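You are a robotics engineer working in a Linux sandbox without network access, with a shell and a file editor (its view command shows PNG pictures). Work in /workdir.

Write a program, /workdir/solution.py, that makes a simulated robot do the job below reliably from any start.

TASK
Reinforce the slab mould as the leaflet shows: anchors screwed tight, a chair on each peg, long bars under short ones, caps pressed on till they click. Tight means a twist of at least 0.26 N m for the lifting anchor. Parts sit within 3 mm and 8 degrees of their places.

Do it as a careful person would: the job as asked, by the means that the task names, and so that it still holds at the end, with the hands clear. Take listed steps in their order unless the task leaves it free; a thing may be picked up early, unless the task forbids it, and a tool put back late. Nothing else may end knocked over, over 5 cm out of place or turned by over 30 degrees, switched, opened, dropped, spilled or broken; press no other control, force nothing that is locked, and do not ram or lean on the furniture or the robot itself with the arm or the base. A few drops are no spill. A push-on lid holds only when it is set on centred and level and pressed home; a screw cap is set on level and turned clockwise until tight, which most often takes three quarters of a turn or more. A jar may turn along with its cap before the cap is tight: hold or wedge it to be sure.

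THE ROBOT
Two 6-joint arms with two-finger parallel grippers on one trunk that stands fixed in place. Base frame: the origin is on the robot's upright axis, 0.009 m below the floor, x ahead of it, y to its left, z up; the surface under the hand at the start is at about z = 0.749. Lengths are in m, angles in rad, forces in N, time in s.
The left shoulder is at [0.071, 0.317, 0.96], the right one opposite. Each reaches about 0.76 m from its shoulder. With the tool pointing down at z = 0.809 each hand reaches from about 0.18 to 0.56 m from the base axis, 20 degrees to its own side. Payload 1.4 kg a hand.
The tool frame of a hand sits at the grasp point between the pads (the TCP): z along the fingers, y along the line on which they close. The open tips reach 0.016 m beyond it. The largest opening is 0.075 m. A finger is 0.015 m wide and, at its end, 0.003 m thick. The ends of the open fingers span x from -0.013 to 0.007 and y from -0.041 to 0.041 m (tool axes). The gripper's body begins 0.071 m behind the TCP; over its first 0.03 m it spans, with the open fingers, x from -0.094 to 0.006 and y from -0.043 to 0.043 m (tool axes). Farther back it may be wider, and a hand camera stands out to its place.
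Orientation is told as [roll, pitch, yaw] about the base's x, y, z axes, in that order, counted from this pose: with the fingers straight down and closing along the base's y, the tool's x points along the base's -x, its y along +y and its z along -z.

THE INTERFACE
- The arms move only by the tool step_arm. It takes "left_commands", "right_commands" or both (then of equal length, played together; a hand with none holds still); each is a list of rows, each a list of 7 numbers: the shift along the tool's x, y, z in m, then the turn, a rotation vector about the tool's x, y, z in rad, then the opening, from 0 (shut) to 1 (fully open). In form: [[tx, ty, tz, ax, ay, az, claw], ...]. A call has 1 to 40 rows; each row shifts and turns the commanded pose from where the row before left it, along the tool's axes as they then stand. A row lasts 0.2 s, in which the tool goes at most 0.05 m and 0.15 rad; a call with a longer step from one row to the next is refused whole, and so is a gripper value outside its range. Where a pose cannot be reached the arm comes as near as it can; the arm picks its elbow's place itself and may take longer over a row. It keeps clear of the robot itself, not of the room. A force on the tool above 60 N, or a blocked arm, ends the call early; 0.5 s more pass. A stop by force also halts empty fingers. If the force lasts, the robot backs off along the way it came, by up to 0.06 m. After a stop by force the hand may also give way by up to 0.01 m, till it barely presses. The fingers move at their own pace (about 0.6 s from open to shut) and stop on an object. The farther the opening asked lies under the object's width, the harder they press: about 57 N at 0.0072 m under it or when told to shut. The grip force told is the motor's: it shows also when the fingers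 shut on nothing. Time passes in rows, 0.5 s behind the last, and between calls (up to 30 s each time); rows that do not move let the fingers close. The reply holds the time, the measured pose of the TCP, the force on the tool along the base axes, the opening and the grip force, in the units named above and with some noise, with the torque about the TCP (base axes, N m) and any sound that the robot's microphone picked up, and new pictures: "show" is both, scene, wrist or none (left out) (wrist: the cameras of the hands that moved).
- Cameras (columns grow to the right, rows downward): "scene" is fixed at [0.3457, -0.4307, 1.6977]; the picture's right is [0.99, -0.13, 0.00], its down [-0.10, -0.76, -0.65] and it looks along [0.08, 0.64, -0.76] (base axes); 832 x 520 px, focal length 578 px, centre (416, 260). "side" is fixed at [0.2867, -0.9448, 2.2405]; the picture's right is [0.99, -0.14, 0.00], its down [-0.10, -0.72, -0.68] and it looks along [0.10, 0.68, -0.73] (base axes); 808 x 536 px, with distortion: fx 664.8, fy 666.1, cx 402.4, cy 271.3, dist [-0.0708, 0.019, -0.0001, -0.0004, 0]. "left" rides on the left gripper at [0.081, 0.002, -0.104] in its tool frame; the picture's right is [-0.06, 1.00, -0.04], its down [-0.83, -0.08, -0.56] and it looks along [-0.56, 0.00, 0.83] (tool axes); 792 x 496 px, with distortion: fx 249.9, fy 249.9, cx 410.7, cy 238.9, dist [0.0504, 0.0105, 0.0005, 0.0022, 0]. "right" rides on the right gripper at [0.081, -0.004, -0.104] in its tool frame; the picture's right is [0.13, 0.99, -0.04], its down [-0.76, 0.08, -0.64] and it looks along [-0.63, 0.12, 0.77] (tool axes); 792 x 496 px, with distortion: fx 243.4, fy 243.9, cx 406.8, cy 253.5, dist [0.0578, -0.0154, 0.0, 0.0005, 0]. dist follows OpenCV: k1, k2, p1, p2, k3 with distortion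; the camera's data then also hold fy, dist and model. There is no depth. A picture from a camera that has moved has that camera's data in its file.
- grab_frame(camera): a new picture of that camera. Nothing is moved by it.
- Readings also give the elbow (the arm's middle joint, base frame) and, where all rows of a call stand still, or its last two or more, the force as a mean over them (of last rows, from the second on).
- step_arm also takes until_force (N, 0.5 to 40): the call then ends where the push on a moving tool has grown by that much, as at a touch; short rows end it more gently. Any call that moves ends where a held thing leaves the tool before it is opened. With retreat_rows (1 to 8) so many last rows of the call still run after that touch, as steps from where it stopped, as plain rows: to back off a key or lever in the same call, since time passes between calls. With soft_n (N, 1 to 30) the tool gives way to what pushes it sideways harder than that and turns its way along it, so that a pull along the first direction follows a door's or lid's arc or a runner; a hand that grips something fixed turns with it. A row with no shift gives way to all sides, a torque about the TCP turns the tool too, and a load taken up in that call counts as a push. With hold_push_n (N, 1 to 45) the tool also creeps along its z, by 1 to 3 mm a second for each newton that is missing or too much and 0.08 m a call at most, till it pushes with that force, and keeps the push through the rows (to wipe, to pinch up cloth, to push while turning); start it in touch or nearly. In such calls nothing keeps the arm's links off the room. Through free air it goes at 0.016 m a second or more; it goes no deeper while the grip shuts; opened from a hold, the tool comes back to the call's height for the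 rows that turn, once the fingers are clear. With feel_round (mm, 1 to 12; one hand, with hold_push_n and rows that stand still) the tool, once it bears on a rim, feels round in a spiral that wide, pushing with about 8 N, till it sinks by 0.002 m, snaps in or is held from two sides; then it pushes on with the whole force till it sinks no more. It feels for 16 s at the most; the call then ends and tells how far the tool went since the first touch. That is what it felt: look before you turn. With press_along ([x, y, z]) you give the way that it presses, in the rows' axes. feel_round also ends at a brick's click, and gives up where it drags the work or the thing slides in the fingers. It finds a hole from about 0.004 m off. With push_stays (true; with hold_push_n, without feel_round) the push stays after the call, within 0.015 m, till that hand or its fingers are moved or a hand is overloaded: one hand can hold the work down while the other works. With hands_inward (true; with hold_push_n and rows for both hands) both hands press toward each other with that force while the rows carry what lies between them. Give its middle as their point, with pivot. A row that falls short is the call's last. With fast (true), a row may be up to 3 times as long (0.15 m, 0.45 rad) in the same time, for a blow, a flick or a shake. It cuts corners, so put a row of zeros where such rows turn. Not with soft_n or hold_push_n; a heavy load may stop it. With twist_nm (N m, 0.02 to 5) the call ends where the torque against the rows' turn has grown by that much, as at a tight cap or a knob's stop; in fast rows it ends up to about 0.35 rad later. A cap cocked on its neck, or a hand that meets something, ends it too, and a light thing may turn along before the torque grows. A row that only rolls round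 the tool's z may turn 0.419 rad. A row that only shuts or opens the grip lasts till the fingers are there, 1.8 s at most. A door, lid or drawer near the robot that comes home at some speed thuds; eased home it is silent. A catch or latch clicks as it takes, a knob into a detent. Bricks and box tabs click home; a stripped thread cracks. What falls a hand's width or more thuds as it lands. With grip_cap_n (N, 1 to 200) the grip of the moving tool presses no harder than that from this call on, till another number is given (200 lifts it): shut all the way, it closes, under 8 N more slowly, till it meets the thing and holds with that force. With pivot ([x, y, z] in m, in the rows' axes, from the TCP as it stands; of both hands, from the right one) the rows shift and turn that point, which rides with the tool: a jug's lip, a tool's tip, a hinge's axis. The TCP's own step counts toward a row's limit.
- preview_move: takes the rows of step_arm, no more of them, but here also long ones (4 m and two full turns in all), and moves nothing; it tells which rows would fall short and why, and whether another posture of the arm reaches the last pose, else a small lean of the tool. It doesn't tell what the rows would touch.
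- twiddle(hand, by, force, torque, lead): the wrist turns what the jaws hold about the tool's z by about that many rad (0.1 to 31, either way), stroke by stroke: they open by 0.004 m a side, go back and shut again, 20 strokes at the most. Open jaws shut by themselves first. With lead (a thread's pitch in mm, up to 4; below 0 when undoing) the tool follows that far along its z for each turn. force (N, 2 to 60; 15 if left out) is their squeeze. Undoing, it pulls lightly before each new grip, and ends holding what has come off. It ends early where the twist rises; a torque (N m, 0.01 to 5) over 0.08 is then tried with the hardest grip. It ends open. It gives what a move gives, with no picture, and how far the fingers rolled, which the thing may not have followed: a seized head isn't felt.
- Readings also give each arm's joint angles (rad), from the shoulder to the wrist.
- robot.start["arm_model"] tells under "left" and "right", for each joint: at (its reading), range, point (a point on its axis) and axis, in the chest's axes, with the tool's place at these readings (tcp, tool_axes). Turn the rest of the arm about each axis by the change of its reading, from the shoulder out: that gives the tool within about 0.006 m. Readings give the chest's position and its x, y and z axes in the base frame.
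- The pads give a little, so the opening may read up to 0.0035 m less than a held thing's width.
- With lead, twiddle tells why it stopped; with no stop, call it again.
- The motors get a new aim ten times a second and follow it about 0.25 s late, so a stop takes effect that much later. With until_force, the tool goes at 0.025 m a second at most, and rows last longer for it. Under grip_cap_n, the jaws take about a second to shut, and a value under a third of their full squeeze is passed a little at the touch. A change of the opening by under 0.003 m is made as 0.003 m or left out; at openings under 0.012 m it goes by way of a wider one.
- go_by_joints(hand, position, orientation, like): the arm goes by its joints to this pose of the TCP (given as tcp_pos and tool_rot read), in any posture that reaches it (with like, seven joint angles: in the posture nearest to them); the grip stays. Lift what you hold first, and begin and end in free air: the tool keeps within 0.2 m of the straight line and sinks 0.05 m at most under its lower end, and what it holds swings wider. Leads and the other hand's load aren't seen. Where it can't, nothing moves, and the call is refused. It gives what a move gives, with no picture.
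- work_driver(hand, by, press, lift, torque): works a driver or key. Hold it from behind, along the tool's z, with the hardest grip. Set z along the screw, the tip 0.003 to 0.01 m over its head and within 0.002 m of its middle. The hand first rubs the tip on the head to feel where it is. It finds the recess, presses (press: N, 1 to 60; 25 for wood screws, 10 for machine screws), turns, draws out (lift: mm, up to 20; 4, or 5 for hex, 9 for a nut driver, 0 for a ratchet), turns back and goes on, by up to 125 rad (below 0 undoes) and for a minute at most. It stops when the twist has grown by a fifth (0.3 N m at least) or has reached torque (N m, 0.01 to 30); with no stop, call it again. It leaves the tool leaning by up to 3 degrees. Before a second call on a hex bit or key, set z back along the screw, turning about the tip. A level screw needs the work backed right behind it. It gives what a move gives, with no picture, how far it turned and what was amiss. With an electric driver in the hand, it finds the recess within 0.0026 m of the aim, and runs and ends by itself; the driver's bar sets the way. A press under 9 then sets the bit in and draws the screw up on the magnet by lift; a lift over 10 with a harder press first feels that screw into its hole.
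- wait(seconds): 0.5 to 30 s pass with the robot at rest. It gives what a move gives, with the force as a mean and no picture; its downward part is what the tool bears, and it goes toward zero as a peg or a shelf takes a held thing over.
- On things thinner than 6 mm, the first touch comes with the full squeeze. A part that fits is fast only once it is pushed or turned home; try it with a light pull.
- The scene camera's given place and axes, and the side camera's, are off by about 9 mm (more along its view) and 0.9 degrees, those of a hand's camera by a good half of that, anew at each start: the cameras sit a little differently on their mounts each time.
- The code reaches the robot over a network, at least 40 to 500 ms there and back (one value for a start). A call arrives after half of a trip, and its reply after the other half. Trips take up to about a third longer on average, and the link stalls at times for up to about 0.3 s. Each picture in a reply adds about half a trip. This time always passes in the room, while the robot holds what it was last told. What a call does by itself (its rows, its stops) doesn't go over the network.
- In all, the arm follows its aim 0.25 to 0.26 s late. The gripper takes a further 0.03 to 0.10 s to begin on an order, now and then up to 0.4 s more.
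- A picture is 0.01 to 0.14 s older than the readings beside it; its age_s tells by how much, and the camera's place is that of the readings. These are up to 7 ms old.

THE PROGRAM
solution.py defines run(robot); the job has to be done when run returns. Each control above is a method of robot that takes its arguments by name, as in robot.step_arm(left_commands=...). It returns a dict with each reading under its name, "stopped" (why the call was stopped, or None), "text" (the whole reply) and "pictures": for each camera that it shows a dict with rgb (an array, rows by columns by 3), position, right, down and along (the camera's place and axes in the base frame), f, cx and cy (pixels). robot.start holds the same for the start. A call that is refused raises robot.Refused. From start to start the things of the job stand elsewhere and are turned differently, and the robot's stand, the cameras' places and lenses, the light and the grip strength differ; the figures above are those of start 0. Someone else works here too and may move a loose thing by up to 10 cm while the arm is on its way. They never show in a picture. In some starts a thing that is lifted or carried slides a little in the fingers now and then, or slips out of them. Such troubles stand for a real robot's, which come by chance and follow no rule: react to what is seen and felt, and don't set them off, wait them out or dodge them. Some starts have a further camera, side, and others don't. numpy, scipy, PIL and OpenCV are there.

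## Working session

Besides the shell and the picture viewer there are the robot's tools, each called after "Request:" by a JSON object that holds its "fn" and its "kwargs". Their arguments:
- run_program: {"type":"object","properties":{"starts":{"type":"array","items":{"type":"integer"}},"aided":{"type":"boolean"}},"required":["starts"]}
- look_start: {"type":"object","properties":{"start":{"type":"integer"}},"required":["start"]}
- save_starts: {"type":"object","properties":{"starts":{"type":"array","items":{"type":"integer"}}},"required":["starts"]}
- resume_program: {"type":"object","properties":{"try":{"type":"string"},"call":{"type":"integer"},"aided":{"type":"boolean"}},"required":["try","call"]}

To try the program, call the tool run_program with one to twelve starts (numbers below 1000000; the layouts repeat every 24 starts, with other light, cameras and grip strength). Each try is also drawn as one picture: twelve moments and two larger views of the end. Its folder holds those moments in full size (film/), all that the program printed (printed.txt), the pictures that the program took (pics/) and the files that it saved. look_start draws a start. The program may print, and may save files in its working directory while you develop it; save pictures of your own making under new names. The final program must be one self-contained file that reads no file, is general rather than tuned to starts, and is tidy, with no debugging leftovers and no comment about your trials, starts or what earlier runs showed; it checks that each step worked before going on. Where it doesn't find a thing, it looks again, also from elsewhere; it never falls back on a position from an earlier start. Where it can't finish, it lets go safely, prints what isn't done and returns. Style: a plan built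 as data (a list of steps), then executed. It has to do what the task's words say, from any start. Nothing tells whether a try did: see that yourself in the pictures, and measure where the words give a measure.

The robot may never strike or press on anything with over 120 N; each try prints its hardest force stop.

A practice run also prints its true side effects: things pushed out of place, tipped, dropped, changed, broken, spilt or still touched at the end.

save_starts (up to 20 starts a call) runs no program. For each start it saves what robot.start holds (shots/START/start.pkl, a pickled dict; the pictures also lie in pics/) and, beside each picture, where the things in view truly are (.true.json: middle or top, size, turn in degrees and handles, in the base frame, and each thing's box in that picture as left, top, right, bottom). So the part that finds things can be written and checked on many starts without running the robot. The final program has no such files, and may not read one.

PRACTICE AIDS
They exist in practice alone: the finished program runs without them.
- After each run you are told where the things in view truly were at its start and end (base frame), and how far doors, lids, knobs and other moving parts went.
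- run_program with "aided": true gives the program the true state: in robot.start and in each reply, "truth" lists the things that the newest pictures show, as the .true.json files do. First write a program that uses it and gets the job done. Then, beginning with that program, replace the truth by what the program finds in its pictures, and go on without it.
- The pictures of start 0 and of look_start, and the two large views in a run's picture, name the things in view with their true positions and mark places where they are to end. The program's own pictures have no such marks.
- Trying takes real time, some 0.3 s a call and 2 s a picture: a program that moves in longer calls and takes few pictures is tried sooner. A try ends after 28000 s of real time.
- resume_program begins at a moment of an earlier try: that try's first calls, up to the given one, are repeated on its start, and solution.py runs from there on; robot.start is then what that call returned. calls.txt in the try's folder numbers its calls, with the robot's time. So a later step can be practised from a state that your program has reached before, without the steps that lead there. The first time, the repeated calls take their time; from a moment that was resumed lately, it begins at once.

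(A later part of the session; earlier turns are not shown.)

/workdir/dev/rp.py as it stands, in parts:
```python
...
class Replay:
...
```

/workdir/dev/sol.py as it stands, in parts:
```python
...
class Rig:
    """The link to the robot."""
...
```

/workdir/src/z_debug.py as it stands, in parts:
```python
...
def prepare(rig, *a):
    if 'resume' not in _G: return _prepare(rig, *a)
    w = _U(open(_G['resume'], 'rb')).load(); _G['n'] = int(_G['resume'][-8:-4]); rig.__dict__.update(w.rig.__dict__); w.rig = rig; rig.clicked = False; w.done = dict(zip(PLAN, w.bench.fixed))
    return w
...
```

Request:
{"fn": "run_program", "kwargs": {"starts": [324,325,326,327,328,329,330,331,332,333,334,335]}}

```text
start 324: the program ran to its end; ended at 2253 s after 844 calls; force stops 0; side effects: none; picture: runs/037_start324/film.png
truly, at the start (base frame, m): bar chair middle [0.667, -0.289, 0.756], turned 13.0 degrees; bar chair middle [0.319, -0.373, 0.756], turned 144.0 degrees; bar chair middle [0.455, -0.242, 0.756], turned -105.0 degrees; bar chair middle [0.591, -0.033, 0.756], turned -130.0 degrees; bar chair middle [0.572, -0.178, 0.756], turned -149.0 degrees; bar chair middle [0.436, -0.455, 0.756], turned -59.0 degrees; short ribbed bar middle [0.429, 0.441, 0.753], turned -93.0 degrees; short ribbed bar middle [0.427, 0.4, 0.753], turned -93.0 degrees; short ribbed bar middle [0.424, 0.357, 0.753], turned -93.0 degrees; long ribbed bar middle [0.422, 0.315, 0.753], turned -93.0 degrees; long ribbed bar middle [0.42, 0.272, 0.753], turned -93.0 degrees; chair cap middle [0.354, -0.309, 0.739], turned -9.0 degrees; chair cap middle [0.305, -0.509, 0.739], turned 133.0 degrees; chair cap middle [0.397, -0.227, 0.739], turned 135.0 degrees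; chair cap middle [0.198, -0.252, 0.739], turned 162.0 degrees; chair cap middle [0.311, -0.267, 0.739], turned -56.0 degrees
truly, at the end (base frame, m): bar chair middle [0.348, 0.147, 0.778], turned 87.0 degrees; bar chair middle [0.464, -0.094, 0.778], turned -3.0 degrees; bar chair middle [0.477, 0.141, 0.778], turned -93.0 degrees; bar chair middle [0.336, -0.088, 0.778], turned -3.0 degrees; bar chair middle [0.343, 0.031, 0.778], turned 177.0 degrees; bar chair middle [0.47, 0.024, 0.778], turned -93.0 degrees; short ribbed bar middle [0.401, -0.091, 0.79], turned -93.0 degrees; short ribbed bar middle [0.407, 0.026, 0.79], turned -93.0 degrees; short ribbed bar middle [0.414, 0.144, 0.79], turned -93.0 degrees; long ribbed bar middle [0.471, 0.023, 0.78], turned -3.0 degrees; long ribbed bar middle [0.342, 0.031, 0.78], turned 177.0 degrees; chair cap middle [0.343, 0.031, 0.805], turned 107.0 degrees; chair cap middle [0.477, 0.141, 0.805], turned 124.0 degrees; chair cap middle [0.464, -0.094, 0.805], turned -178.0 degrees; chair cap middle [0.348, 0.147, 0.805], turned 140.0 degrees; chair cap middle [0.47, 0.024, 0.805], turned -22.0 degrees

start 325: the program ran to its end; ended at 1646 s after 824 calls; force stops 0; side effects: none; picture: runs/037_start325/film.png
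truly, at the start (base frame, m): bar chair middle [0.651, -0.322, 0.765], turned 15.0 degrees; bar chair middle [0.357, -0.479, 0.765], turned 104.0 degrees; bar chair middle [0.6, -0.674, 0.765], turned -105.0 degrees; bar chair middle [0.633, -0.593, 0.765], turned -80.0 degrees; bar chair middle [0.493, -0.522, 0.765], turned -89.0 degrees; bar chair middle [0.432, -0.679, 0.765], turned -3.0 degrees; short ribbed bar middle [0.479, 0.218, 0.763], turned -91.0 degrees; short ribbed bar middle [0.479, 0.178, 0.763], turned -91.0 degrees; short ribbed bar middle [0.478, 0.134, 0.763], turned -91.0 degrees; long ribbed bar middle [0.478, 0.094, 0.763], turned -91.0 degrees; long ribbed bar middle [0.478, 0.05, 0.763], turned -91.0 degrees; chair cap middle [0.643, -0.493, 0.749], turned 179.0 degrees; chair cap middle [0.495, -0.618, 0.749], turned -71.0 degrees; chair cap middle [0.459, -0.46, 0.749], turned -127.0 degrees; chair cap middle [0.298, -0.445, 0.749], turned 75.0 degrees; chair cap middle [0.65, -0.418, 0.749], turned -42.0 degrees
truly, at the end (base frame, m): bar chair middle [0.413, -0.079, 0.787], turned 0.0 degrees; bar chair middle [0.538, -0.31, 0.787], turned 180.0 degrees; bar chair middle [0.412, -0.31, 0.787], turned -90.0 degrees; bar chair middle [0.413, -0.194, 0.787], turned -92.0 degrees; bar chair middle [0.539, -0.195, 0.787], turned 91.0 degrees; bar chair middle [0.54, -0.08, 0.787], turned 90.0 degrees; short ribbed bar middle [0.477, -0.194, 0.799], turned -90.0 degrees; short ribbed bar middle [0.474, -0.31, 0.799], turned -90.0 degrees; short ribbed bar middle [0.477, -0.08, 0.799], turned -90.0 degrees; long ribbed bar middle [0.539, -0.193, 0.789], turned 0.0 degrees; long ribbed bar middle [0.413, -0.195, 0.789], turned 0.0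 degrees; chair cap middle [0.412, -0.31, 0.814], turned -150.0 degrees; chair cap middle [0.413, -0.194, 0.814], turned -137.0 degrees; chair cap middle [0.538, -0.31, 0.814], turned 5.0 degrees; chair cap middle [0.539, -0.195, 0.814], turned -127.0 degrees; chair cap middle [0.54, -0.08, 0.814], turned 32.0 degrees

start 326: the program ran to its end; ended at 2138 s after 900 calls; force stops 0; side effects: none; picture: runs/037_start326/film.png
truly, at the start (base frame, m): bar chair middle [0.65, -0.016, 0.771], turned 157.0 degrees; bar chair middle [0.425, -0.349, 0.771], turned -170.0 degrees; bar chair middle [0.428, -0.281, 0.771], turned -158.0 degrees; bar chair middle [0.364, -0.154, 0.771], turned -128.0 degrees; bar chair middle [0.297, -0.184, 0.771], turned 83.0 degrees; bar chair middle [0.641, -0.101, 0.771], turned -65.0 degrees; short ribbed bar middle [0.53, 0.464, 0.769], turned -102.0 degrees; short ribbed bar middle [0.522, 0.426, 0.769], turned -102.0 degrees; short ribbed bar middle [0.514, 0.387, 0.769], turned -102.0 degrees; long ribbed bar middle [0.506, 0.347, 0.769], turned -102.0 degrees; long ribbed bar middle [0.497, 0.308, 0.769], turned -102.0 degrees; chair cap middle [0.631, -0.226, 0.756], turned 89.0 degrees; chair cap middle [0.24, -0.344, 0.756], turned 63.0 degrees; chair cap middle [0.575, -0.143, 0.756], turned 56.0 degrees; chair cap middle [0.496, -0.288, 0.756], turned -79.0 degrees; chair cap middle [0.259, -0.25, 0.756], turned 100.0 degrees
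truly, at the end (base frame, m): bar chair middle [0.41, 0.185, 0.793], turned 79.0 degrees; bar chair middle [0.387, 0.075, 0.793], turned 169.0 degrees; bar chair middle [0.483, -0.059, 0.793], turned -102.0 degrees; bar chair middle [0.529, 0.16, 0.793], turned -102.0 degrees; bar chair middle [0.506, 0.051, 0.793], turned 79.0 degrees; bar chair middle [0.365, -0.034, 0.793], turned -11.0 degrees; short ribbed bar middle [0.424, -0.046, 0.804], turned -102.0 degrees; short ribbed bar middle [0.447, 0.063, 0.804], turned -101.0 degrees; short ribbed bar middle [0.47, 0.172, 0.804], turned -102.0 degrees; long ribbed bar middle [0.388, 0.075, 0.794], turned -12.0 degrees; long ribbed bar middle [0.506, 0.052, 0.794], turned -12.0 degrees; chair cap middle [0.365, -0.034, 0.818], turned 89.0 degrees; chair cap middle [0.529, 0.16, 0.818], turned -170.0 degrees; chair cap middle [0.41, 0.185, 0.818], turned 78.0 degrees; chair cap middle [0.387, 0.075, 0.818], turned 33.0 degrees; chair cap middle [0.506, 0.051, 0.818], turned 99.0 degrees

start 327: the program ran to its end; ended at 2074 s after 858 calls; force stops 0; side effects: none; picture: runs/037_start327/film.png
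truly, at the start (base frame, m): bar chair middle [0.53, -0.032, 0.761], turned -99.0 degrees; bar chair middle [0.37, -0.147, 0.761], turned 105.0 degrees; bar chair middle [0.463, -0.187, 0.761], turned -179.0 degrees; bar chair middle [0.585, -0.117, 0.761], turned 104.0 degrees; bar chair middle [0.45, 0.036, 0.761], turned -24.0 degrees; bar chair middle [0.44, -0.065, 0.761], turned 99.0 degrees; short ribbed bar middle [0.339, 0.658, 0.758], turned -81.0 degrees; short ribbed bar middle [0.345, 0.618, 0.758], turned -81.0 degrees; short ribbed bar middle [0.351, 0.579, 0.758], turned -81.0 degrees; long ribbed bar middle [0.358, 0.539, 0.758], turned -81.0 degrees; long ribbed bar middle [0.364, 0.5, 0.758], turned -81.0 degrees; chair cap middle [0.673, -0.02, 0.745], turned -158.0 degrees; chair cap middle [0.262, 0.052, 0.745], turned 80.0 degrees; chair cap middle [0.289, -0.028, 0.745], turned -145.0 degrees; chair cap middle [0.256, 0.121, 0.745], turned 157.0 degrees; chair cap middle [0.348, -0.064, 0.745], turned -73.0 degrees
truly, at the end (base frame, m): bar chair middle [0.446, 0.37, 0.782], turned 10.0 degrees; bar chair middle [0.481, 0.152, 0.782], turned 99.0 degrees; bar chair middle [0.361, 0.134, 0.782], turned -171.0 degrees; bar chair middle [0.328, 0.351, 0.782], turned 98.0 degrees; bar chair middle [0.345, 0.242, 0.782], turned 99.0 degrees; bar chair middle [0.463, 0.261, 0.782], turned 8.0 degrees; short ribbed bar middle [0.421, 0.144, 0.793], turned -81.0 degrees; short ribbed bar middle [0.405, 0.252, 0.793], turned -81.0 degrees; short ribbed bar middle [0.388, 0.361, 0.793], turned -81.0 degrees; long ribbed bar middle [0.464, 0.262, 0.783], turned -171.0 degrees; long ribbed bar middle [0.344, 0.242, 0.783], turned 9.0 degrees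; chair cap middle [0.345, 0.242, 0.807], turned -136.0 degrees; chair cap middle [0.361, 0.134, 0.807], turned -112.0 degrees; chair cap middle [0.463, 0.261, 0.807], turned -168.0 degrees; chair cap middle [0.328, 0.351, 0.807], turned -81.0 degrees; chair cap middle [0.481, 0.152, 0.807], turned 5.0 degrees

start 328: the program ran to its end; ended at 1897 s after 925 calls; force stops 0; side effects: none; picture: runs/037_start328/film.png
truly, at the start (base frame, m): bar chair middle [0.321, -0.107, 0.77], turned -174.0 degrees; bar chair middle [0.422, -0.271, 0.77], turned -104.0 degrees; bar chair middle [0.573, -0.186, 0.77], turned -77.0 degrees; bar chair middle [0.354, -0.048, 0.77], turned -74.0 degrees; bar chair middle [0.592, -0.005, 0.77], turned 124.0 degrees; bar chair middle [0.28, -0.053, 0.77], turned -161.0 degrees; short ribbed bar middle [0.319, 0.602, 0.767], turned -78.0 degrees; short ribbed bar middle [0.328, 0.561, 0.767], turned -78.0 degrees; short ribbed bar middle [0.337, 0.521, 0.767], turned -78.0 degrees; long ribbed bar middle [0.345, 0.48, 0.767], turned -78.0 degrees; long ribbed bar middle [0.354, 0.44, 0.767], turned -78.0 degrees; chair cap middle [0.539, -0.306, 0.754], turned -172.0 degrees; chair cap middle [0.723, -0.065, 0.754], turned -46.0 degrees; chair cap middle [0.603, -0.133, 0.754], turned -98.0 degrees; chair cap middle [0.585, 0.2, 0.754], turned -77.0 degrees; chair cap middle [0.529, -0.098, 0.754], turned -83.0 degrees
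truly, at the end (base frame, m): bar chair middle [0.467, 0.21, 0.791], turned 102.0 degrees; bar chair middle [0.369, 0.072, 0.791], turned 12.0 degrees; bar chair middle [0.345, 0.184, 0.791], turned -77.0 degrees; bar chair middle [0.444, 0.322, 0.791], turned -78.0 degrees; bar chair middle [0.321, 0.296, 0.791], turned -168.0 degrees; bar chair middle [0.49, 0.098, 0.791], turned 11.0 degrees; short ribbed bar middle [0.431, 0.086, 0.803], turned -78.0 degrees; short ribbed bar middle [0.407, 0.197, 0.803], turned -77.0 degrees; short ribbed bar middle [0.383, 0.309, 0.803], turned -78.0 degrees; long ribbed bar middle [0.467, 0.21, 0.793], turned -168.0 degrees; long ribbed bar middle [0.345, 0.185, 0.793], turned -168.0 degrees; chair cap middle [0.444, 0.322, 0.817], turned 110.0 degrees; chair cap middle [0.321, 0.296, 0.817], turned -35.0 degrees; chair cap middle [0.345, 0.184, 0.817], turned -43.0 degrees; chair cap middle [0.369, 0.072, 0.817], turned -168.0 degrees; chair cap middle [0.49, 0.098, 0.817], turned -72.0 degrees

start 329: the program ran to its end; ended at 1852 s after 810 calls; force stops 0; side effects: none; picture: runs/037_start329/film.png
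truly, at the start (base frame, m): bar chair middle [0.371, -0.25, 0.756], turned 129.0 degrees; bar chair middle [0.642, -0.12, 0.756], turned 144.0 degrees; bar chair middle [0.339, -0.135, 0.756], turned -177.0 degrees; bar chair middle [0.425, -0.431, 0.756], turned 27.0 degrees; bar chair middle [0.674, -0.325, 0.756], turned 154.0 degrees; bar chair middle [0.258, -0.071, 0.756], turned 61.0 degrees; short ribbed bar middle [0.603, 0.49, 0.754], turned -104.0 degrees; short ribbed bar middle [0.594, 0.453, 0.754], turned -104.0 degrees; short ribbed bar middle [0.584, 0.414, 0.754], turned -104.0 degrees; long ribbed bar middle [0.575, 0.376, 0.754], turned -104.0 degrees; long ribbed bar middle [0.565, 0.337, 0.754], turned -104.0 degrees; chair cap middle [0.319, 0.016, 0.741], turned -49.0 degrees; chair cap middle [0.422, -0.129, 0.741], turned 121.0 degrees; chair cap middle [0.473, -0.291, 0.741], turned 42.0 degrees; chair cap middle [0.599, -0.222, 0.741], turned -20.0 degrees; chair cap middle [0.564, -0.411, 0.741], turned -19.0 degrees
truly, at the end (base frame, m): bar chair middle [0.447, 0.107, 0.777], turned 166.0 degrees; bar chair middle [0.474, 0.213, 0.777], turned 167.0 degrees; bar chair middle [0.564, 0.078, 0.777], turned 166.0 degrees; bar chair middle [0.537, -0.028, 0.777], turned 76.0 degrees; bar chair middle [0.421, 0.0, 0.777], turned -104.0 degrees; bar chair middle [0.59, 0.186, 0.777], turned 166.0 degrees; short ribbed bar middle [0.506, 0.092, 0.788], turned -104.0 degrees; short ribbed bar middle [0.479, -0.014, 0.788], turned -104.0 degrees; short ribbed bar middle [0.531, 0.2, 0.788], turned -103.0 degrees; long ribbed bar middle [0.448, 0.108, 0.779], turned 166.0 degrees; long ribbed bar middle [0.564, 0.079, 0.779], turned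 166.0 degrees; chair cap middle [0.421, 0.0, 0.802], turned -105.0 degrees; chair cap middle [0.59, 0.186, 0.802], turned -161.0 degrees; chair cap middle [0.537, -0.028, 0.802], turned 119.0 degrees; chair cap middle [0.474, 0.213, 0.802], turned 103.0 degrees; chair cap middle [0.447, 0.107, 0.802], turned 27.0 degrees

start 330: the program ran to its end; ended at 3197 s after 1347 calls; force stops 0; side effects: none; picture: runs/037_start330/film.png
truly, at the start (base frame, m): bar chair middle [0.526, -0.127, 0.762], turned 60.0 degrees; bar chair middle [0.4, -0.109, 0.762], turned -178.0 degrees; bar chair middle [0.675, -0.013, 0.762], turned -165.0 degrees; bar chair middle [0.438, -0.333, 0.762], turned -75.0 degrees; bar chair middle [0.334, -0.201, 0.762], turned -75.0 degrees; bar chair middle [0.798, -0.244, 0.762], turned 112.0 degrees; short ribbed bar middle [0.612, 0.56, 0.745], turned -98.0 degrees; short ribbed bar middle [0.524, 0.495, 0.76], turned -99.0 degrees; short ribbed bar middle [0.512, 0.453, 0.76], turned -92.0 degrees; long ribbed bar middle [0.51, 0.413, 0.76], turned -92.0 degrees; long ribbed bar middle [0.548, 0.333, 0.745], turned -87.0 degrees; chair cap middle [0.422, -0.213, 0.748], turned 23.0 degrees; chair cap middle [0.31, -0.322, 0.748], turned 168.0 degrees; chair cap middle [0.7, -0.172, 0.748], turned 35.0 degrees; chair cap middle [0.576, -0.341, 0.748], turned 156.0 degrees; chair cap middle [0.323, 0.073, 0.748], turned 104.0 degrees
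truly, at the end (base frame, m): bar chair middle [0.56, 0.224, 0.782], turned 88.0 degrees; bar chair middle [0.557, 0.12, 0.782], turned -92.0 degrees; bar chair middle [0.447, 0.228, 0.782], turned 88.0 degrees; bar chair middle [0.443, 0.124, 0.782], turned -2.0 degrees; bar chair middle [0.552, 0.016, 0.782], turned -92.0 degrees; bar chair middle [0.439, 0.02, 0.782], turned -92.0 degrees; short ribbed bar middle [0.612, 0.56, 0.745], turned -98.0 degrees; short ribbed bar middle [0.524, 0.495, 0.76], turned -99.0 degrees; short ribbed bar middle [0.512, 0.453, 0.76], turned -92.0 degrees; long ribbed bar middle [0.51, 0.413, 0.76], turned -92.0 degrees; long ribbed bar middle [0.548, 0.333, 0.745], turned -87.0 degrees; chair cap middle [0.422, -0.213, 0.748], turned 23.0 degrees; chair cap middle [0.31, -0.322, 0.748], turned 168.0 degrees; chair cap middle [0.7, -0.172, 0.748], turned 35.0 degrees; chair cap middle [0.576, -0.341, 0.748], turned 156.0 degrees; chair cap middle [0.323, 0.073, 0.748], turned 104.0 degrees
Stopped: the part does not come to sit in its place. Not done: chair at -60, 110 mm; long bar at 60, 0 mm; long bar at -60, 0 mm; short bar at 0, -110 mm; short bar at 0, 0 mm; short bar at 0, 110 mm; cap at 60, 0 mm; cap at 60, -110 mm; cap at 60, 110 mm; cap at -60, 0 mm; cap at -60, -110 mm; cap at -60, 110 mm.

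start 331: the program ran to its end; ended at 2672 s after 1120 calls; force stops 0; side effects: none; picture: runs/037_start331/film.png
truly, at the start (base frame, m): bar chair middle [0.338, 0.051, 0.762], turned 5.0 degrees; bar chair middle [0.459, 0.002, 0.762], turned 144.0 degrees; bar chair middle [0.551, -0.076, 0.762], turned -83.0 degrees; bar chair middle [0.28, 0.065, 0.762], turned 94.0 degrees; bar chair middle [0.549, 0.101, 0.762], turned -119.0 degrees; bar chair middle [0.455, -0.178, 0.762], turned -104.0 degrees; short ribbed bar middle [0.322, 0.695, 0.76], turned -78.0 degrees; short ribbed bar middle [0.331, 0.654, 0.76], turned -78.0 degrees; short ribbed bar middle [0.339, 0.614, 0.76], turned -78.0 degrees; long ribbed bar middle [0.347, 0.576, 0.76], turned -78.0 degrees; long ribbed bar middle [0.356, 0.536, 0.76], turned -78.0 degrees; chair cap middle [0.238, 0.309, 0.747], turned 0.0 degrees; chair cap middle [0.378, -0.003, 0.747], turned 168.0 degrees; chair cap middle [0.675, -0.012, 0.747], turned -164.0 degrees; chair cap middle [0.619, 0.252, 0.747], turned 158.0 degrees; chair cap middle [0.27, 0.153, 0.747], turned 161.0 degrees
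truly, at the end (base frame, m): bar chair middle [0.444, 0.414, 0.784], turned 12.0 degrees; bar chair middle [0.468, 0.305, 0.784], turned 102.0 degrees; bar chair middle [0.371, 0.17, 0.784], turned 12.0 degrees; bar chair middle [0.49, 0.195, 0.784], turned -78.0 degrees; bar chair middle [0.325, 0.389, 0.784], turned -78.0 degrees; bar chair middle [0.348, 0.28, 0.784], turned -168.0 degrees; short ribbed bar middle [0.431, 0.182, 0.795], turned -78.0 degrees; short ribbed bar middle [0.408, 0.292, 0.795], turned -78.0 degrees; short ribbed bar middle [0.386, 0.402, 0.795], turned -78.0 degrees; long ribbed bar middle [0.348, 0.28, 0.785], turned -168.0 degrees; long ribbed bar middle [0.468, 0.303, 0.785], turned 12.0 degrees; chair cap middle [0.325, 0.389, 0.809], turned -60.0 degrees; chair cap middle [0.468, 0.305, 0.809], turned -35.0 degrees; chair cap middle [0.348, 0.28, 0.809], turned -139.0 degrees; chair cap middle [0.49, 0.195, 0.809], turned 136.0 degrees; chair cap middle [0.371, 0.17, 0.809], turned 70.0 degrees

start 332: the program ran to its end; ended at 6093 s after 1466 calls; force stops 0; side effects: none; picture: runs/037_start332/film.png
truly, at the start (base frame, m): bar chair middle [0.622, -0.263, 0.771], turned -171.0 degrees; bar chair middle [0.661, 0.056, 0.771], turned 118.0 degrees; bar chair middle [0.521, -0.142, 0.771], turned 70.0 degrees; bar chair middle [0.642, -0.02, 0.771], turned 114.0 degrees; bar chair middle [0.372, -0.219, 0.771], turned -69.0 degrees; bar chair middle [0.273, -0.148, 0.771], turned 31.0 degrees; short ribbed bar middle [0.604, 0.504, 0.768], turned -105.0 degrees; short ribbed bar middle [0.594, 0.465, 0.768], turned -105.0 degrees; short ribbed bar middle [0.564, 0.411, 0.768], turned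 -105.0 degrees; long ribbed bar middle [0.572, 0.382, 0.768], turned -105.0 degrees; long ribbed bar middle [0.561, 0.341, 0.768], turned -105.0 degrees; chair cap middle [0.745, -0.31, 0.755], turned 56.0 degrees; chair cap middle [0.288, -0.226, 0.755], turned -139.0 degrees; chair cap middle [0.459, -0.345, 0.755], turned 54.0 degrees; chair cap middle [0.398, -0.141, 0.755], turned 92.0 degrees; chair cap middle [0.234, -0.2, 0.755], turned -27.0 degrees
truly, at the end (base frame, m): bar chair middle [0.436, 0.12, 0.794], turned -105.0 degrees; bar chair middle [0.646, 0.007, 0.765], turned 167.0 degrees; bar chair middle [0.59, 0.201, 0.794], turned 165.0 degrees; bar chair middle [0.406, 0.006, 0.794], turned 75.0 degrees; bar chair middle [0.529, -0.027, 0.794], turned -14.0 degrees; bar chair middle [0.56, 0.087, 0.794], turned 154.0 degrees; short ribbed bar middle [0.604, 0.504, 0.768], turned -105.0 degrees; short ribbed bar middle [0.594, 0.465, 0.768], turned -105.0 degrees; short ribbed bar middle [0.564, 0.411, 0.768], turned -105.0 degrees; long ribbed bar middle [0.572, 0.382, 0.768], turned -105.0 degrees; long ribbed bar middle [0.561, 0.341, 0.768], turned -105.0 degrees; chair cap middle [0.745, -0.31, 0.755], turned 56.0 degrees; chair cap middle [0.288, -0.226, 0.755], turned -139.0 degrees; chair cap middle [0.459, -0.345, 0.755], turned 54.0 degrees; chair cap middle [0.398, -0.141, 0.755], turned 92.0 degrees; chair cap middle [0.234, -0.2, 0.755], turned -27.0 degrees
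Stopped: the part does not come to sit in its place. Not done: chair at -60, 110 mm; long bar at 60, 0 mm; long bar at -60, 0 mm; short bar at 0, -110 mm; short bar at 0, 0 mm; short bar at 0, 110 mm; cap at 60, 0 mm; cap at 60, -110 mm; cap at 60, 110 mm; cap at -60, 0 mm; cap at -60, -110 mm; cap at -60, 110 mm.

start 333: the program did not end by itself; ended at 127 s after 27 calls; force stops 0; side effects: none; picture: runs/037_start333/film.png
truly, at the start (base frame, m): bar chair middle [0.415, -0.365, 0.766], turned -160.0 degrees; bar chair middle [0.356, -0.245, 0.766], turned -93.0 degrees; bar chair middle [0.565, -0.261, 0.766], turned -31.0 degrees; bar chair middle [0.508, -0.348, 0.766], turned -56.0 degrees; bar chair middle [0.331, -0.134, 0.766], turned -55.0 degrees; bar chair middle [0.495, -0.465, 0.766], turned 61.0 degrees; short ribbed bar middle [0.59, 0.491, 0.748], turned -112.0 degrees; short ribbed bar middle [0.564, 0.413, 0.763], turned -101.0 degrees; short ribbed bar middle [0.54, 0.369, 0.763], turned -94.0 degrees; long ribbed bar middle [0.531, 0.268, 0.748], turned -100.0 degrees; long ribbed bar middle [0.543, 0.302, 0.763], turned -101.0 degrees; chair cap middle [0.479, -0.209, 0.751], turned -171.0 degrees; chair cap middle [0.433, -0.302, 0.751], turned 2.0 degrees; chair cap middle [0.678, -0.337, 0.751], turned -77.0 degrees; chair cap middle [0.322, 0.022, 0.751], turned 53.0 degrees; chair cap middle [0.263, -0.29, 0.751], turned 8.0 degrees
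truly, at the end (base frame, m): bar chair middle [0.415, -0.365, 0.766], turned -160.0 degrees; bar chair middle [0.356, -0.245, 0.766], turned -93.0 degrees; bar chair middle [0.565, -0.261, 0.766], turned -31.0 degrees; bar chair middle [0.508, -0.348, 0.766], turned -56.0 degrees; bar chair middle [0.331, -0.134, 0.766], turned -55.0 degrees; bar chair middle [0.495, -0.465, 0.766], turned 61.0 degrees; short ribbed bar middle [0.59, 0.491, 0.748], turned -112.0 degrees; short ribbed bar middle [0.564, 0.413, 0.763], turned -101.0 degrees; short ribbed bar middle [0.54, 0.369, 0.763], turned -94.0 degrees; long ribbed bar middle [0.531, 0.268, 0.748], turned -100.0 degrees; long ribbed bar middle [0.543, 0.302, 0.763], turned -101.0 degrees; chair cap middle [0.479, -0.209, 0.751], turned -171.0 degrees; chair cap middle [0.433, -0.302, 0.751], turned 2.0 degrees; chair cap middle [0.678, -0.337, 0.751], turned -77.0 degrees; chair cap middle [0.322, 0.022, 0.751], turned 53.0 degrees; chair cap middle [0.263, -0.29, 0.751], turned 8.0 degrees

start 334: the program ran to its end; ended at 1696 s after 819 calls; force stops 0; side effects: none; picture: runs/037_start334/film.png
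truly, at the start (base frame, m): bar chair middle [0.639, 0.213, 0.76], turned -109.0 degrees; bar chair middle [0.707, 0.104, 0.76], turned 52.0 degrees; bar chair middle [0.381, -0.096, 0.76], turned 9.0 degrees; bar chair middle [0.359, -0.004, 0.76], turned 84.0 degrees; bar chair middle [0.325, -0.116, 0.76], turned -149.0 degrees; bar chair middle [0.558, 0.171, 0.76], turned -65.0 degrees; short ribbed bar middle [0.329, 0.765, 0.757], turned -81.0 degrees; short ribbed bar middle [0.335, 0.726, 0.757], turned -81.0 degrees; short ribbed bar middle [0.342, 0.686, 0.757], turned -81.0 degrees; long ribbed bar middle [0.348, 0.645, 0.757], turned -81.0 degrees; long ribbed bar middle [0.354, 0.607, 0.757], turned -81.0 degrees; chair cap middle [0.653, -0.082, 0.744], turned -102.0 degrees; chair cap middle [0.458, 0.093, 0.744], turned -118.0 degrees; chair cap middle [0.321, 0.078, 0.744], turned -44.0 degrees; chair cap middle [0.3, -0.024, 0.744], turned 2.0 degrees; chair cap middle [0.709, 0.01, 0.744], turned -35.0 degrees
truly, at the end (base frame, m): bar chair middle [0.352, 0.24, 0.781], turned -171.0 degrees; bar chair middle [0.317, 0.459, 0.781], turned 9.0 degrees; bar chair middle [0.471, 0.26, 0.781], turned 99.0 degrees; bar chair middle [0.453, 0.368, 0.781], turned 9.0 degrees; bar chair middle [0.436, 0.477, 0.781], turned 99.0 degrees; bar chair middle [0.335, 0.35, 0.781], turned -80.0 degrees; short ribbed bar middle [0.396, 0.359, 0.792], turned -81.0 degrees; short ribbed bar middle [0.41, 0.25, 0.792], turned -81.0 degrees; short ribbed bar middle [0.377, 0.469, 0.792], turned -81.0 degrees; long ribbed bar middle [0.335, 0.35, 0.782], turned 9.0 degrees; long ribbed bar middle [0.453, 0.369, 0.782], turned -171.0 degrees; chair cap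 middle [0.352, 0.24, 0.806], turned -33.0 degrees; chair cap middle [0.453, 0.368, 0.806], turned -106.0 degrees; chair cap middle [0.471, 0.26, 0.806], turned 87.0 degrees; chair cap middle [0.436, 0.477, 0.806], turned 24.0 degrees; chair cap middle [0.317, 0.459, 0.806], turned -10.0 degrees

start 335: the program ran to its end; ended at 1824 s after 833 calls; force stops 0; side effects: none; picture: runs/037_start335/film.png
truly, at the start (base frame, m): bar chair middle [0.555, -0.155, 0.766], turned -135.0 degrees; bar chair middle [0.427, -0.37, 0.766], turned -31.0 degrees; bar chair middle [0.553, -0.249, 0.766], turned 49.0 degrees; bar chair middle [0.42, -0.235, 0.766], turned 101.0 degrees; bar chair middle [0.28, -0.436, 0.766], turned -177.0 degrees; bar chair middle [0.38, -0.323, 0.766], turned 36.0 degrees; short ribbed bar middle [0.448, 0.438, 0.763], turned -97.0 degrees; short ribbed bar middle [0.442, 0.394, 0.763], turned -97.0 degrees; short ribbed bar middle [0.437, 0.353, 0.763], turned -97.0 degrees; long ribbed bar middle [0.432, 0.308, 0.763], turned -97.0 degrees; long ribbed bar middle [0.426, 0.265, 0.763], turned -97.0 degrees; chair cap middle [0.34, -0.41, 0.749], turned -104.0 degrees; chair cap middle [0.625, -0.374, 0.749], turned 74.0 degrees; chair cap middle [0.402, -0.509, 0.749], turned 174.0 degrees; chair cap middle [0.182, -0.254, 0.749], turned -4.0 degrees; chair cap middle [0.276, -0.305, 0.749], turned 149.0 degrees
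truly, at the end (base frame, m): bar chair middle [0.347, 0.149, 0.789], turned -97.0 degrees; bar chair middle [0.447, -0.101, 0.789], turned 173.0 degrees; bar chair middle [0.333, 0.032, 0.789], turned 83.0 degrees; bar chair middle [0.319, -0.086, 0.789], turned 173.0 degrees; bar chair middle [0.461, 0.016, 0.789], turned 171.0 degrees; bar chair middle [0.475, 0.133, 0.789], turned 83.0 degrees; short ribbed bar middle [0.384, -0.093, 0.801], turned -97.0 degrees; short ribbed bar middle [0.397, 0.024, 0.801], turned -97.0 degrees; short ribbed bar middle [0.411, 0.141, 0.801], turned -98.0 degrees; long ribbed bar middle [0.461, 0.016, 0.79], turned -7.0 degrees; long ribbed bar middle [0.333, 0.032, 0.79], turned 173.0 degrees; chair cap middle [0.475, 0.133, 0.816], turned -127.0 degrees; chair cap middle [0.319, -0.086, 0.816], turned 175.0 degrees; chair cap middle [0.333, 0.032, 0.816], turned -177.0 degrees; chair cap middle [0.347, 0.149, 0.816], turned 165.0 degrees; chair cap middle [0.461, 0.016, 0.816], turned 0.0 degrees
```

```bash
cd /workdir; cat runs/037_start333/printed.txt | tail; cat runs/037_start333/notes.txt | tail -5; tail -3 runs/037_start333/calls.txt; ls -la --time-style=full-iso runs/037_start333 | cut -c23-; grep -hE "leant|CRASH|left the tool" runs/037*/notes.txt | cut -c1-200; for r in 330 332; do echo == $r; grep -E "TROUBLE|SITS|drag|ODD|PUSH|ASIDE|AWAY|CRASH|REFUSED|STEP 7" runs/037_start$r/notes.txt | cut -c1-125; done
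```

```text
25 119.1 s step_arm
26 121.3 s go_by_joints
27 126.5 s step_arm

gent    4096 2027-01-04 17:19:51.491920004 +0000 .
gent    4096 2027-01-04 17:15:43.323910934 +0000 ..
gent     538 1970-01-01 00:00:00.000000000 +0000 calls.txt
gent    4096 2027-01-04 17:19:51.255919996 +0000 film
gent 1996731 1970-01-01 00:00:00.000000000 +0000 film.png
gent 4568745 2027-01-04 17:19:41.727919647 +0000 log.pkl
gent       0 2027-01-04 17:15:45.091910999 +0000 notes.txt
gent    4096 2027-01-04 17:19:41.666394465 +0000 pics
gent       0 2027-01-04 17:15:43.755910950 +0000 printed.txt
gent  118146 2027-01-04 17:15:43.331910934 +0000 solution.py
85 TEXT step_arm stopped in row 7 (left hand): the held thing left the tool; the commanded pose is now the measured one
== 330
53 ODD 0.26 right [0.448 -0.153 0.753] [0.3 0.8 1.6 0.7 0.0 0.7] [0 0 0]
117 TROUBLE the anchor is not where it was 
228 TROUBLE the anchor does not go into its seat 
289 TROUBLE the anchor does not go into its seat 
350 TROUBLE the anchor does not go into its seat 
411 TROUBLE the anchor does not go into its seat 
472 TROUBLE the anchor does not go into its seat 
533 TROUBLE the anchor does not go into its seat 
594 TROUBLE the anchor does not go into its seat 
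655 TROUBLE the anchor does not go into its seat 
715 SITS anchor [-0.2 0.0 -1.0 -9.6 -5.7 -0.0]
735 TROUBLE the anchor has slid in the fingers 
738 TROUBLE the anchor has slid in the fingers 
837 SITS anchor [0.1 -0.0 -1.1 -2.7 -6.0 -0.0]
858 SITS chair [-0.3 0.4 -0.0 0.0 -0.0 -3.3]
878 SITS chair [-0.8 0.7 -0.0 -0.0 -0.0 -4.6]
898 SITS chair [-1.0 -0.1 -0.1 0.0 -0.0 2.2]
919 SITS chair [-0.074 -0.099 0.085 -0 -0 0.231]
919 PUSH 2.75 right [0.676 -0.012 0.761] [0.274 1.3 0.767 0.177 0.796 -0.772] [-0.037 -0.082 -0]
940 drag [-37.4 -81.9 -0.0] [-54.7 -97.0 -40.1]
979 ODD 3.79 right [0.799 -0.243 0.761] [0.063 1.5 0.487 0.002 0.073 -0.041] [0 0 0]
1022 SITS chair [0.1 -0.0 -0.0 0.0 0.0 1.8]
1022 STEP 7 chair at -60, 110 mm cpu 233.53
1035 PUSH 2.93 right [0.649 -0.035 0.755] [0.171 1.4 0.677 0.264 0.806 0.847] [-0.003 -0.09 0]
1049 drag [-3.2 -89.9 0.0] [-9.8 -93.3 -29.2]
1101 PUSH 1.54 right [0.65 -0.068 0.761] [0.285 1.2 0.883 0.406 0.424 -0.409] [-0.001 -0.03 0]
1115 drag [-1.1 -30.0 0.0] [-0.4 -26.5 -0.2]
1125 PUSH 1.42 right [0.649 -0.083 0.761] [0.349 1.1 0.92 0.403 -0.003 0.093] [-0.001 -0.015 0]
1136 drag [-0.5 -15.0 0.0] [-0.0 -9.1 -0.7]
1146 PUSH 1.16 right [0.65 -0.089 0.761] [0.2 1.2 0.8 0.7 0.1 1.9] [-0.001 -0.015 0]
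1161 drag [-0.5 -15.0 0.0] [-0.1 -13.2 -1.8]
1170 PUSH 0.87 right [0.656 -0.103 0.761] [0.361 1.1 0.893 0.432 -0.247 0.429] [-0.006 -0.014 -0]
1181 drag [-6.2 -13.6 -0.0] [-5.6 -11.7 -0.7]
1191 PUSH 0.70 right [0.651 -0.106 0.761] [0.3 1.2 0.8 0.8 0.1 -1.9] [-0.006 -0.014 -0]
1200 drag [-6.2 -13.6 -0.0] [-8.2 -12.2 1.4]
1218 PUSH 1.00 right [0.657 -0.099 0.761] [0.319 1.1 0.878 0.433 0.08 -0.314] [-0.006 -0.014 -0]
1227 drag [-6.2 -13.6 -0.0] [-4.3 -12.5 -1.7]
1252 TROUBLE the chair is not where it was 
1261 PUSH 0.73 right [0.655 -0.11 0.761] [0.3 1.2 0.8 0.7 -0.1 1.6] [-0.006 -0.014 -0]
1270 drag [-6.2 -13.6 -0.0] [-0.6 -20.5 -2.4]
1280 ODD 1.20 right [0.67 -0.083 0.755] [0.263 1.3 0.658 0.624 0.062 1.5] [0 0 0]
== 332
169 SITS anchor [0.0 0.1 -1.2 2.3 -8.6 -0.0]
283 SITS anchor [-0.4 0.0 -1.1 3.4 -13.6 0.0]
305 SITS chair [-1.2 0.3 -0.1 -0.0 -0.0 -4.7]
330 SITS chair [-0.4 0.0 -0.2 0.0 -0.0 5.8]
374 SITS chair [-1.0 0.0 -0.1 -0.0 -0.0 5.2]
399 SITS chair [-0.1 -1.1 -0.1 0.0 -0.0 8.6]
399 PUSH 3.39 right [0.643 -0.02 0.77] [0.314 1.4 0.329 0.826 0.695 -1.2] [-0.023 -0.087 0]
417 drag [-23.0 -87.0 0.0] [-22.4 -99.4 -21.0]
460 PUSH 6.73 left [0.662 0.056 0.77] [-0.377 1.1 0.841 0.633 -0.364 1.4] [-0.023 -0.087 0]
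484 drag [-23.0 -87.0 0.0] [-20.2 -48.6 -8.3]
535 PUSH 7.96 left [0.665 0.053 0.77] [-0.4 1.2 0.7 0.8 0.2 -1.6] [-0.006 -0.024 0]
560 drag [-6.4 -24.2 0.0] [-7.7 -4.9 -7.6]
570 PUSH 8.18 left [0.661 0.053 0.77] [-0.378 1.2 0.809 0.671 -0.372 1.4] [-0.023 -0.087 0]
598 drag [-23.0 -87.0 0.0] [-18.9 -45.3 -7.8]
610 PUSH 7.06 left [0.658 0.036 0.77] [-0.354 1.2 0.76 0.607 -0.548 1.1] [-0.023 -0.087 0]
637 drag [-23.0 -87.0 0.0] [-23.8 -78.0 -15.3]
648 PUSH 6.49 right [0.657 0.024 0.77] [0.3 1.5 0.3 0.4 0.7 0.9] [-0.006 -0.024 0]
672 drag [-6.4 -24.2 0.0] [-4.6 -32.4 -14.8]
682 PUSH 2.34 right [0.629 -0.069 0.77] [0.195 1.3 0.662 0.731 0.879 -1.2] [0.012 -0.089 0]
708 drag [12.1 -89.2 0.0] [-13.2 -101.7 -49.2]
722 ODD 0.94 right [0.648 -0.124 0.764] [0.2 1.3 0.7 0.8 0.0 1.7] [0 0 0]
785 SITS chair [-0.2 -0.9 -0.1 0.0 -0.0 5.1]
785 STEP 7 chair at -60, 110 mm cpu 532.03
900 PUSH 13.91 right [0.651 0.018 0.764] [0.3 1.5 0.3 0.4 0.8 0.9] [0.003 -0.025 0]
927 drag [3.4 -24.8 0.0] [6.2 -20.5 -11.5]
995 PUSH 16.03 right [0.65 0.016 0.764] [0.3 1.5 0.3 0.4 0.8 0.9] [0.003 -0.025 0]
1020 drag [3.4 -24.8 0.0] [5.0 -15.6 -3.0]
```

```bash
cd /workdir; free -m; cat /sys/fs/cgroup/memory.max /sys/fs/cgroup/memory.events /sys/fs/cgroup/memory.peak 2>&1; dmesg 2>&1 | tail -5; cd dev; cat > t58.py <<'E'
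from rp import *
import resource
R=Replay('037_start333')
try: prepare(Rig(R))
except End: print('end',R.n)
print(resource.getrusage(0).ru_maxrss/1e3)
E
time python3 t58.py; sed -i 's/037_start333/037_start334/' t58.py; time python3 t58.py
```

```text
               total        used        free      shared  buff/cache   available
Mem:            3984         293        3756          13         117        3691
Swap:              0           0           0
cat: /sys/fs/cgroup/memory.max: No such file or directory
cat: /sys/fs/cgroup/memory.events: No such file or directory
cat: /sys/fs/cgroup/memory.peak: No such file or directory
bash: line 489: dmesg: command not found
end 27
501.852
real	0m29.057s
user	0m41.309s
sys	0m2.621s
Traceback (most recent call last):
  File "/workdir/dev/t58.py", line 4, in <module>
    try: prepare(Rig(R))
         ~~~~~~~^^^^^^^^
  File "/workdir/dev/sol.py", line 2208, in prepare
    bench, views = survey(rig, SURVEY + swings[0] * np.eye(6)[0])
                   ~~~~~~^^^^^^^^^^^^^^^^^^^^^^^^^^^^^^^^^^^^^^^^
  File "/workdir/dev/sol.py", line 1988, in survey
    views.append(mover.look_at(around, arms=[arm], unlike=views[-1:]))
                 ~~~~~~~~~~~~~^^^^^^^^^^^^^^^^^^^^^^^^^^^^^^^^^^^^^^^
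  File "/workdir/dev/sol.py", line 1265, in look_at
    return self.go(arm, joints, look=True)[0]
           ~~~~~~~^^^^^^^^^^^^^^^^^^^^^^^^
  File "/workdir/dev/sol.py", line 1233, in go
    return self.follow(arm, self.route(arm, goal), look=look)
           ~~~~~~~~~~~^^^^^^^^^^^^^^^^^^^^^^^^^^^^^^^^^^^^^^^
  File "/workdir/dev/sol.py", line 1236, in follow
    stop, views = self.rig.play({arm: path}, pace, **options)
                  ~~~~~~~~~~~~~^^^^^^^^^^^^^^^^^^^^^^^^^^^^^^
  File "/workdir/dev/sol.py", line 316, in play
    return None, [View(arm, reply["pictures"][arm.name]) for arm in paths if look]
                            ~~~~~~~~~~~~~~~~~^^^^^^^^^^
KeyError: 'right'

real	0m27.007s
user	0m39.107s
sys	0m2.260s
```

```bash
cd /workdir; grep -E "^(1[0-7][0-9]|18[0-5]|65[5-9]|66[0-9]|67[0-5]) " runs/037_start330/notes.txt | grep -vE "register" | awk '!/servo/ || $1>165' | cut -c1-120; grep -E " (seat|hold) " runs/037_start330/notes.txt | awk '$1>185 && $1<350' | cut -c1-100
```

```text
100 take 33.96
101 hold 32.10 0.90 211 [0.3 -0.2 0.7 -0.8 -12.1 0.4]
103 hold 32.10 0.97 210 [-0.2 0.1 0.4 2.1 -13.4 -1.1]
106 hold 32.10 0.91 210 [-0.1 -0.0 0.2 -1.3 -2.1 0.7]
110 seat [-1.3 0.277 0.972]
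111 stroke 33 3.31 [-0.09 0.01 0.1] [-7.9 3.6 -0.1] [0.291 -1.3 0.523] False
116 take 0.00
117 TROUBLE the anchor is not where it was 
117 LEG right 4.92 False [0.534 -0.196 0.753] [0.554 -0.245 0.753]
120 sight anchor 0.81 227 [-0.092 -0.063 0.004 -0 0 0.58]
128 take 25.60
129 hold 24.20 0.96 109 [-0.7 -0.0 -0.3 0.0 5.9 0.0]
131 hold 24.20 0.94 108 [-0.1 -0.0 0.1 0.1 2.0 0.4]
134 hold 24.20 0.81 89 [-0.017 0.042 0.046 0.264 -1.5 1.1]
138 LEG right 3.80 False [0.554 -0.245 0.753] [0.528 0.056 0.785]
141 sight anchor 0.74 194 [-4.4 4.6 -0.0 -0.0 -0.0 -27.2]
147 take 33.75
148 hold 31.90 0.83 100 [1.8 -0.0 -3.4 -1.3 6.2 -0.9]
150 hold 31.90 0.93 100 [0.062 -0.028 -0.053 -0.269 -0.572 -0.18]
153 hold 31.90 0.76 100 [-0.01 -0.011 0.047 -0.126 -0.365 -0.084]
157 LEG left 1.41 True [0.528 0.056 0.785] [0.498 0.071 0.785]
160 sight anchor 0.77 212 [-1.7 -1.5 -0.0 -0.0 -0.0 -0.0]
166 take 33.75
167 hold 31.90 0.95 201 [-1.8 -0.1 1.5 -4.7 -37.9 1.8]
169 hold 31.90 0.95 202 [-0.1 0.1 -0.0 0.4 2.2 -0.1]
170 servo 0.00 [1.0 0.6 -3.1 -2.1 1.7 -0.5] [6.1 -3.9 -0.6]
171 servo 0.00 [-1.5 1.1 -0.5 3.1 5.4 -1.8] [7.9 -4.6 0.0]
172 servo 0.00 [-1.8 1.4 6.0 1.5 1.2 0.1] [3.8 -2.7 5.0]
172 hold 31.90 0.73 202 [-0.142 -0.004 0.045 0.05 -1.1 -0.011]
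173 servo 0.00 [-1.2 1.8 11.3 2.6 -1.1 -0.2] [3.2 -2.3 7.7]
174 servo 0.00 [-1.2 1.6 10.9 2.7 -1.0 -0.5] [2.4 -2.5 8.1]
175 servo 0.00 [-1.4 1.6 10.8 3.1 -0.2 -0.9] [0.7 -0.2 7.9]
176 servo 0.00 [-1.4 1.6 10.6 3.3 0.1 -1.0] [2.3 -1.2 11.1]
177 servo 0.00 [-1.4 1.6 10.6 3.4 0.2 -0.8] [1.2 -1.1 10.5]
178 servo 0.50 [-1.7 1.8 15.3 3.1 -0.3 -0.8] [1.0 -1.2 14.6]
179 servo 3 [-1.8 1.8 15.5 -0.4 -6.3 -0.9] [1.1 -1.6 15.9]
179 seat [-1.4 1.8 13.5]
180 servo 0.00 [-2.1 1.5 10.3 1.6 -5.1 -2.2] [-7.8 4.8 5.1]
181 servo 0.00 [-1.7 1.2 10.6 2.9 -2.1 -2.2] [-7.0 3.2 5.6]
182 servo 0.00 [-1.7 1.1 10.2 3.8 -0.3 -2.2] [-0.4 -0.6 10.9]
183 servo 0.00 [-1.8 1.2 9.7 3.5 -0.7 -2.2] [0.2 -1.2 10.8]
184 servo 0.00 [-1.8 1.2 9.6 2.5 -2.6 -2.2] [1.5 -1.2 11.6]
185 servo 0.50 [-1.8 1.2 15.3 0.5 -5.8 -3.2] [2.5 -2.1 12.3]
655 servo 3 [3.2 -1.4 14.8 -11.0 -22.8 0.6] [2.3 -2.4 15.3]
655 seat [4.5 -2.0 12.8]
655 TROUBLE the anchor does not go into its seat 
655 LEG left 1.22 True None [0.498 0.071 0.785]
657 hold 31.90 0.96 199 [-0.0 -0.0 -0.1 2.4 -3.6 -0.7]
658 servo 0.00 [-0.9 -2.1 -5.2 3.6 7.5 -6.5] [-0.8 0.0 -4.1]
659 servo 0.00 [-0.3 0.1 -1.1 1.3 1.9 1.7] [6.0 -4.4 -1.9]
660 servo 0.00 [-0.4 0.1 0.8 -0.7 -1.8 0.1] [0.5 -0.6 -0.7]
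660 hold 31.90 0.77 199 [0.1 -0.0 0.1 0.1 3.5 -0.0]
661 servo 0.00 [-1.0 1.0 -2.3 -2.0 0.9 5.2] [3.7 -2.1 -1.5]
662 servo 0.00 [-1.0 1.0 0.4 -1.2 2.5 0.2] [-4.3 2.2 -1.9]
663 servo 0.00 [-0.1 0.4 3.8 -2.1 1.0 0.3] [-4.4 2.8 -1.3]
664 servo 0.00 [0.1 0.2 2.8 -2.0 1.2 0.1] [-1.6 2.1 -0.7]
665 servo 0.00 [0.3 0.1 2.8 -2.1 1.0 1.0] [0.2 -0.3 -0.5]
666 servo 0.50 [0.398 -0.177 1.1 -1.0 -0.91 -0.194] [1.5 0.8 1.5]
667 servo 3 [0.305 -0.152 -0.731 -0.524 0.002 -0.271] [4.9 -2.9 4.3]
667 seat [0.3 -0.2 -2.7]
668 stroke 34 3.41 [-0.88 -1.3 0.07] [-10.8 6.7 -0.2] [-0.9 -1.0 -1.8] False
672 servo 0.00 [-0.006 0.962 -0.275 -0.197 0.956 0.396] [-7.6 5.1 -0.1]
673 take 33.75
674 stroke 34 3.39 [-0.14 -0.03 0.06] [-5.7 2.6 -0.1] [-0.705 1.4 -0.516] False
186 seat [-1.6 1.1 13.7]
193 seat [-3.0 1.5 13.3]
200 seat [0.1 0.4 13.2]
207 seat [-1.7 -0.1 13.5]
214 seat [-0.9 0.9 13.7]
221 seat [-0.1 -0.6 13.0]
228 seat [-1.5 1.4 13.5]
228 TROUBLE the anchor does not go into its seat 
230 hold 31.90 0.93 201 [-0.1 -0.0 -0.1 -0.2 -7.4 0.1]
233 hold 31.90 0.71 201 [-0.08 0.029 0.085 -0.566 1.0 0.18]
240 seat [0.2 -1.4 12.7]
247 seat [0.6 -1.2 12.5]
254 seat [-0.9 -1.2 12.7]
261 seat [2.1 -0.9 12.2]
268 seat [0.4 -2.5 13.1]
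275 seat [1.9 -0.5 12.8]
282 seat [2.3 -2.9 12.9]
289 seat [0.6 -0.5 12.8]
289 TROUBLE the anchor does not go into its seat 
291 hold 31.90 0.94 200 [-0.1 -0.0 -0.1 0.4 -2.1 -0.1]
294 hold 31.90 0.68 200 [-0.0 -0.0 0.1 3.3 -2.0 -1.1]
301 seat [3.1 -1.8 14.0]
308 seat [3.4 -1.9 13.2]
315 seat [1.7 -1.5 13.0]
322 seat [4.7 -2.7 13.0]
329 seat [3.1 -3.3 13.6]
336 seat [4.1 -1.9 13.1]
343 seat [4.5 -3.8 13.3]
```

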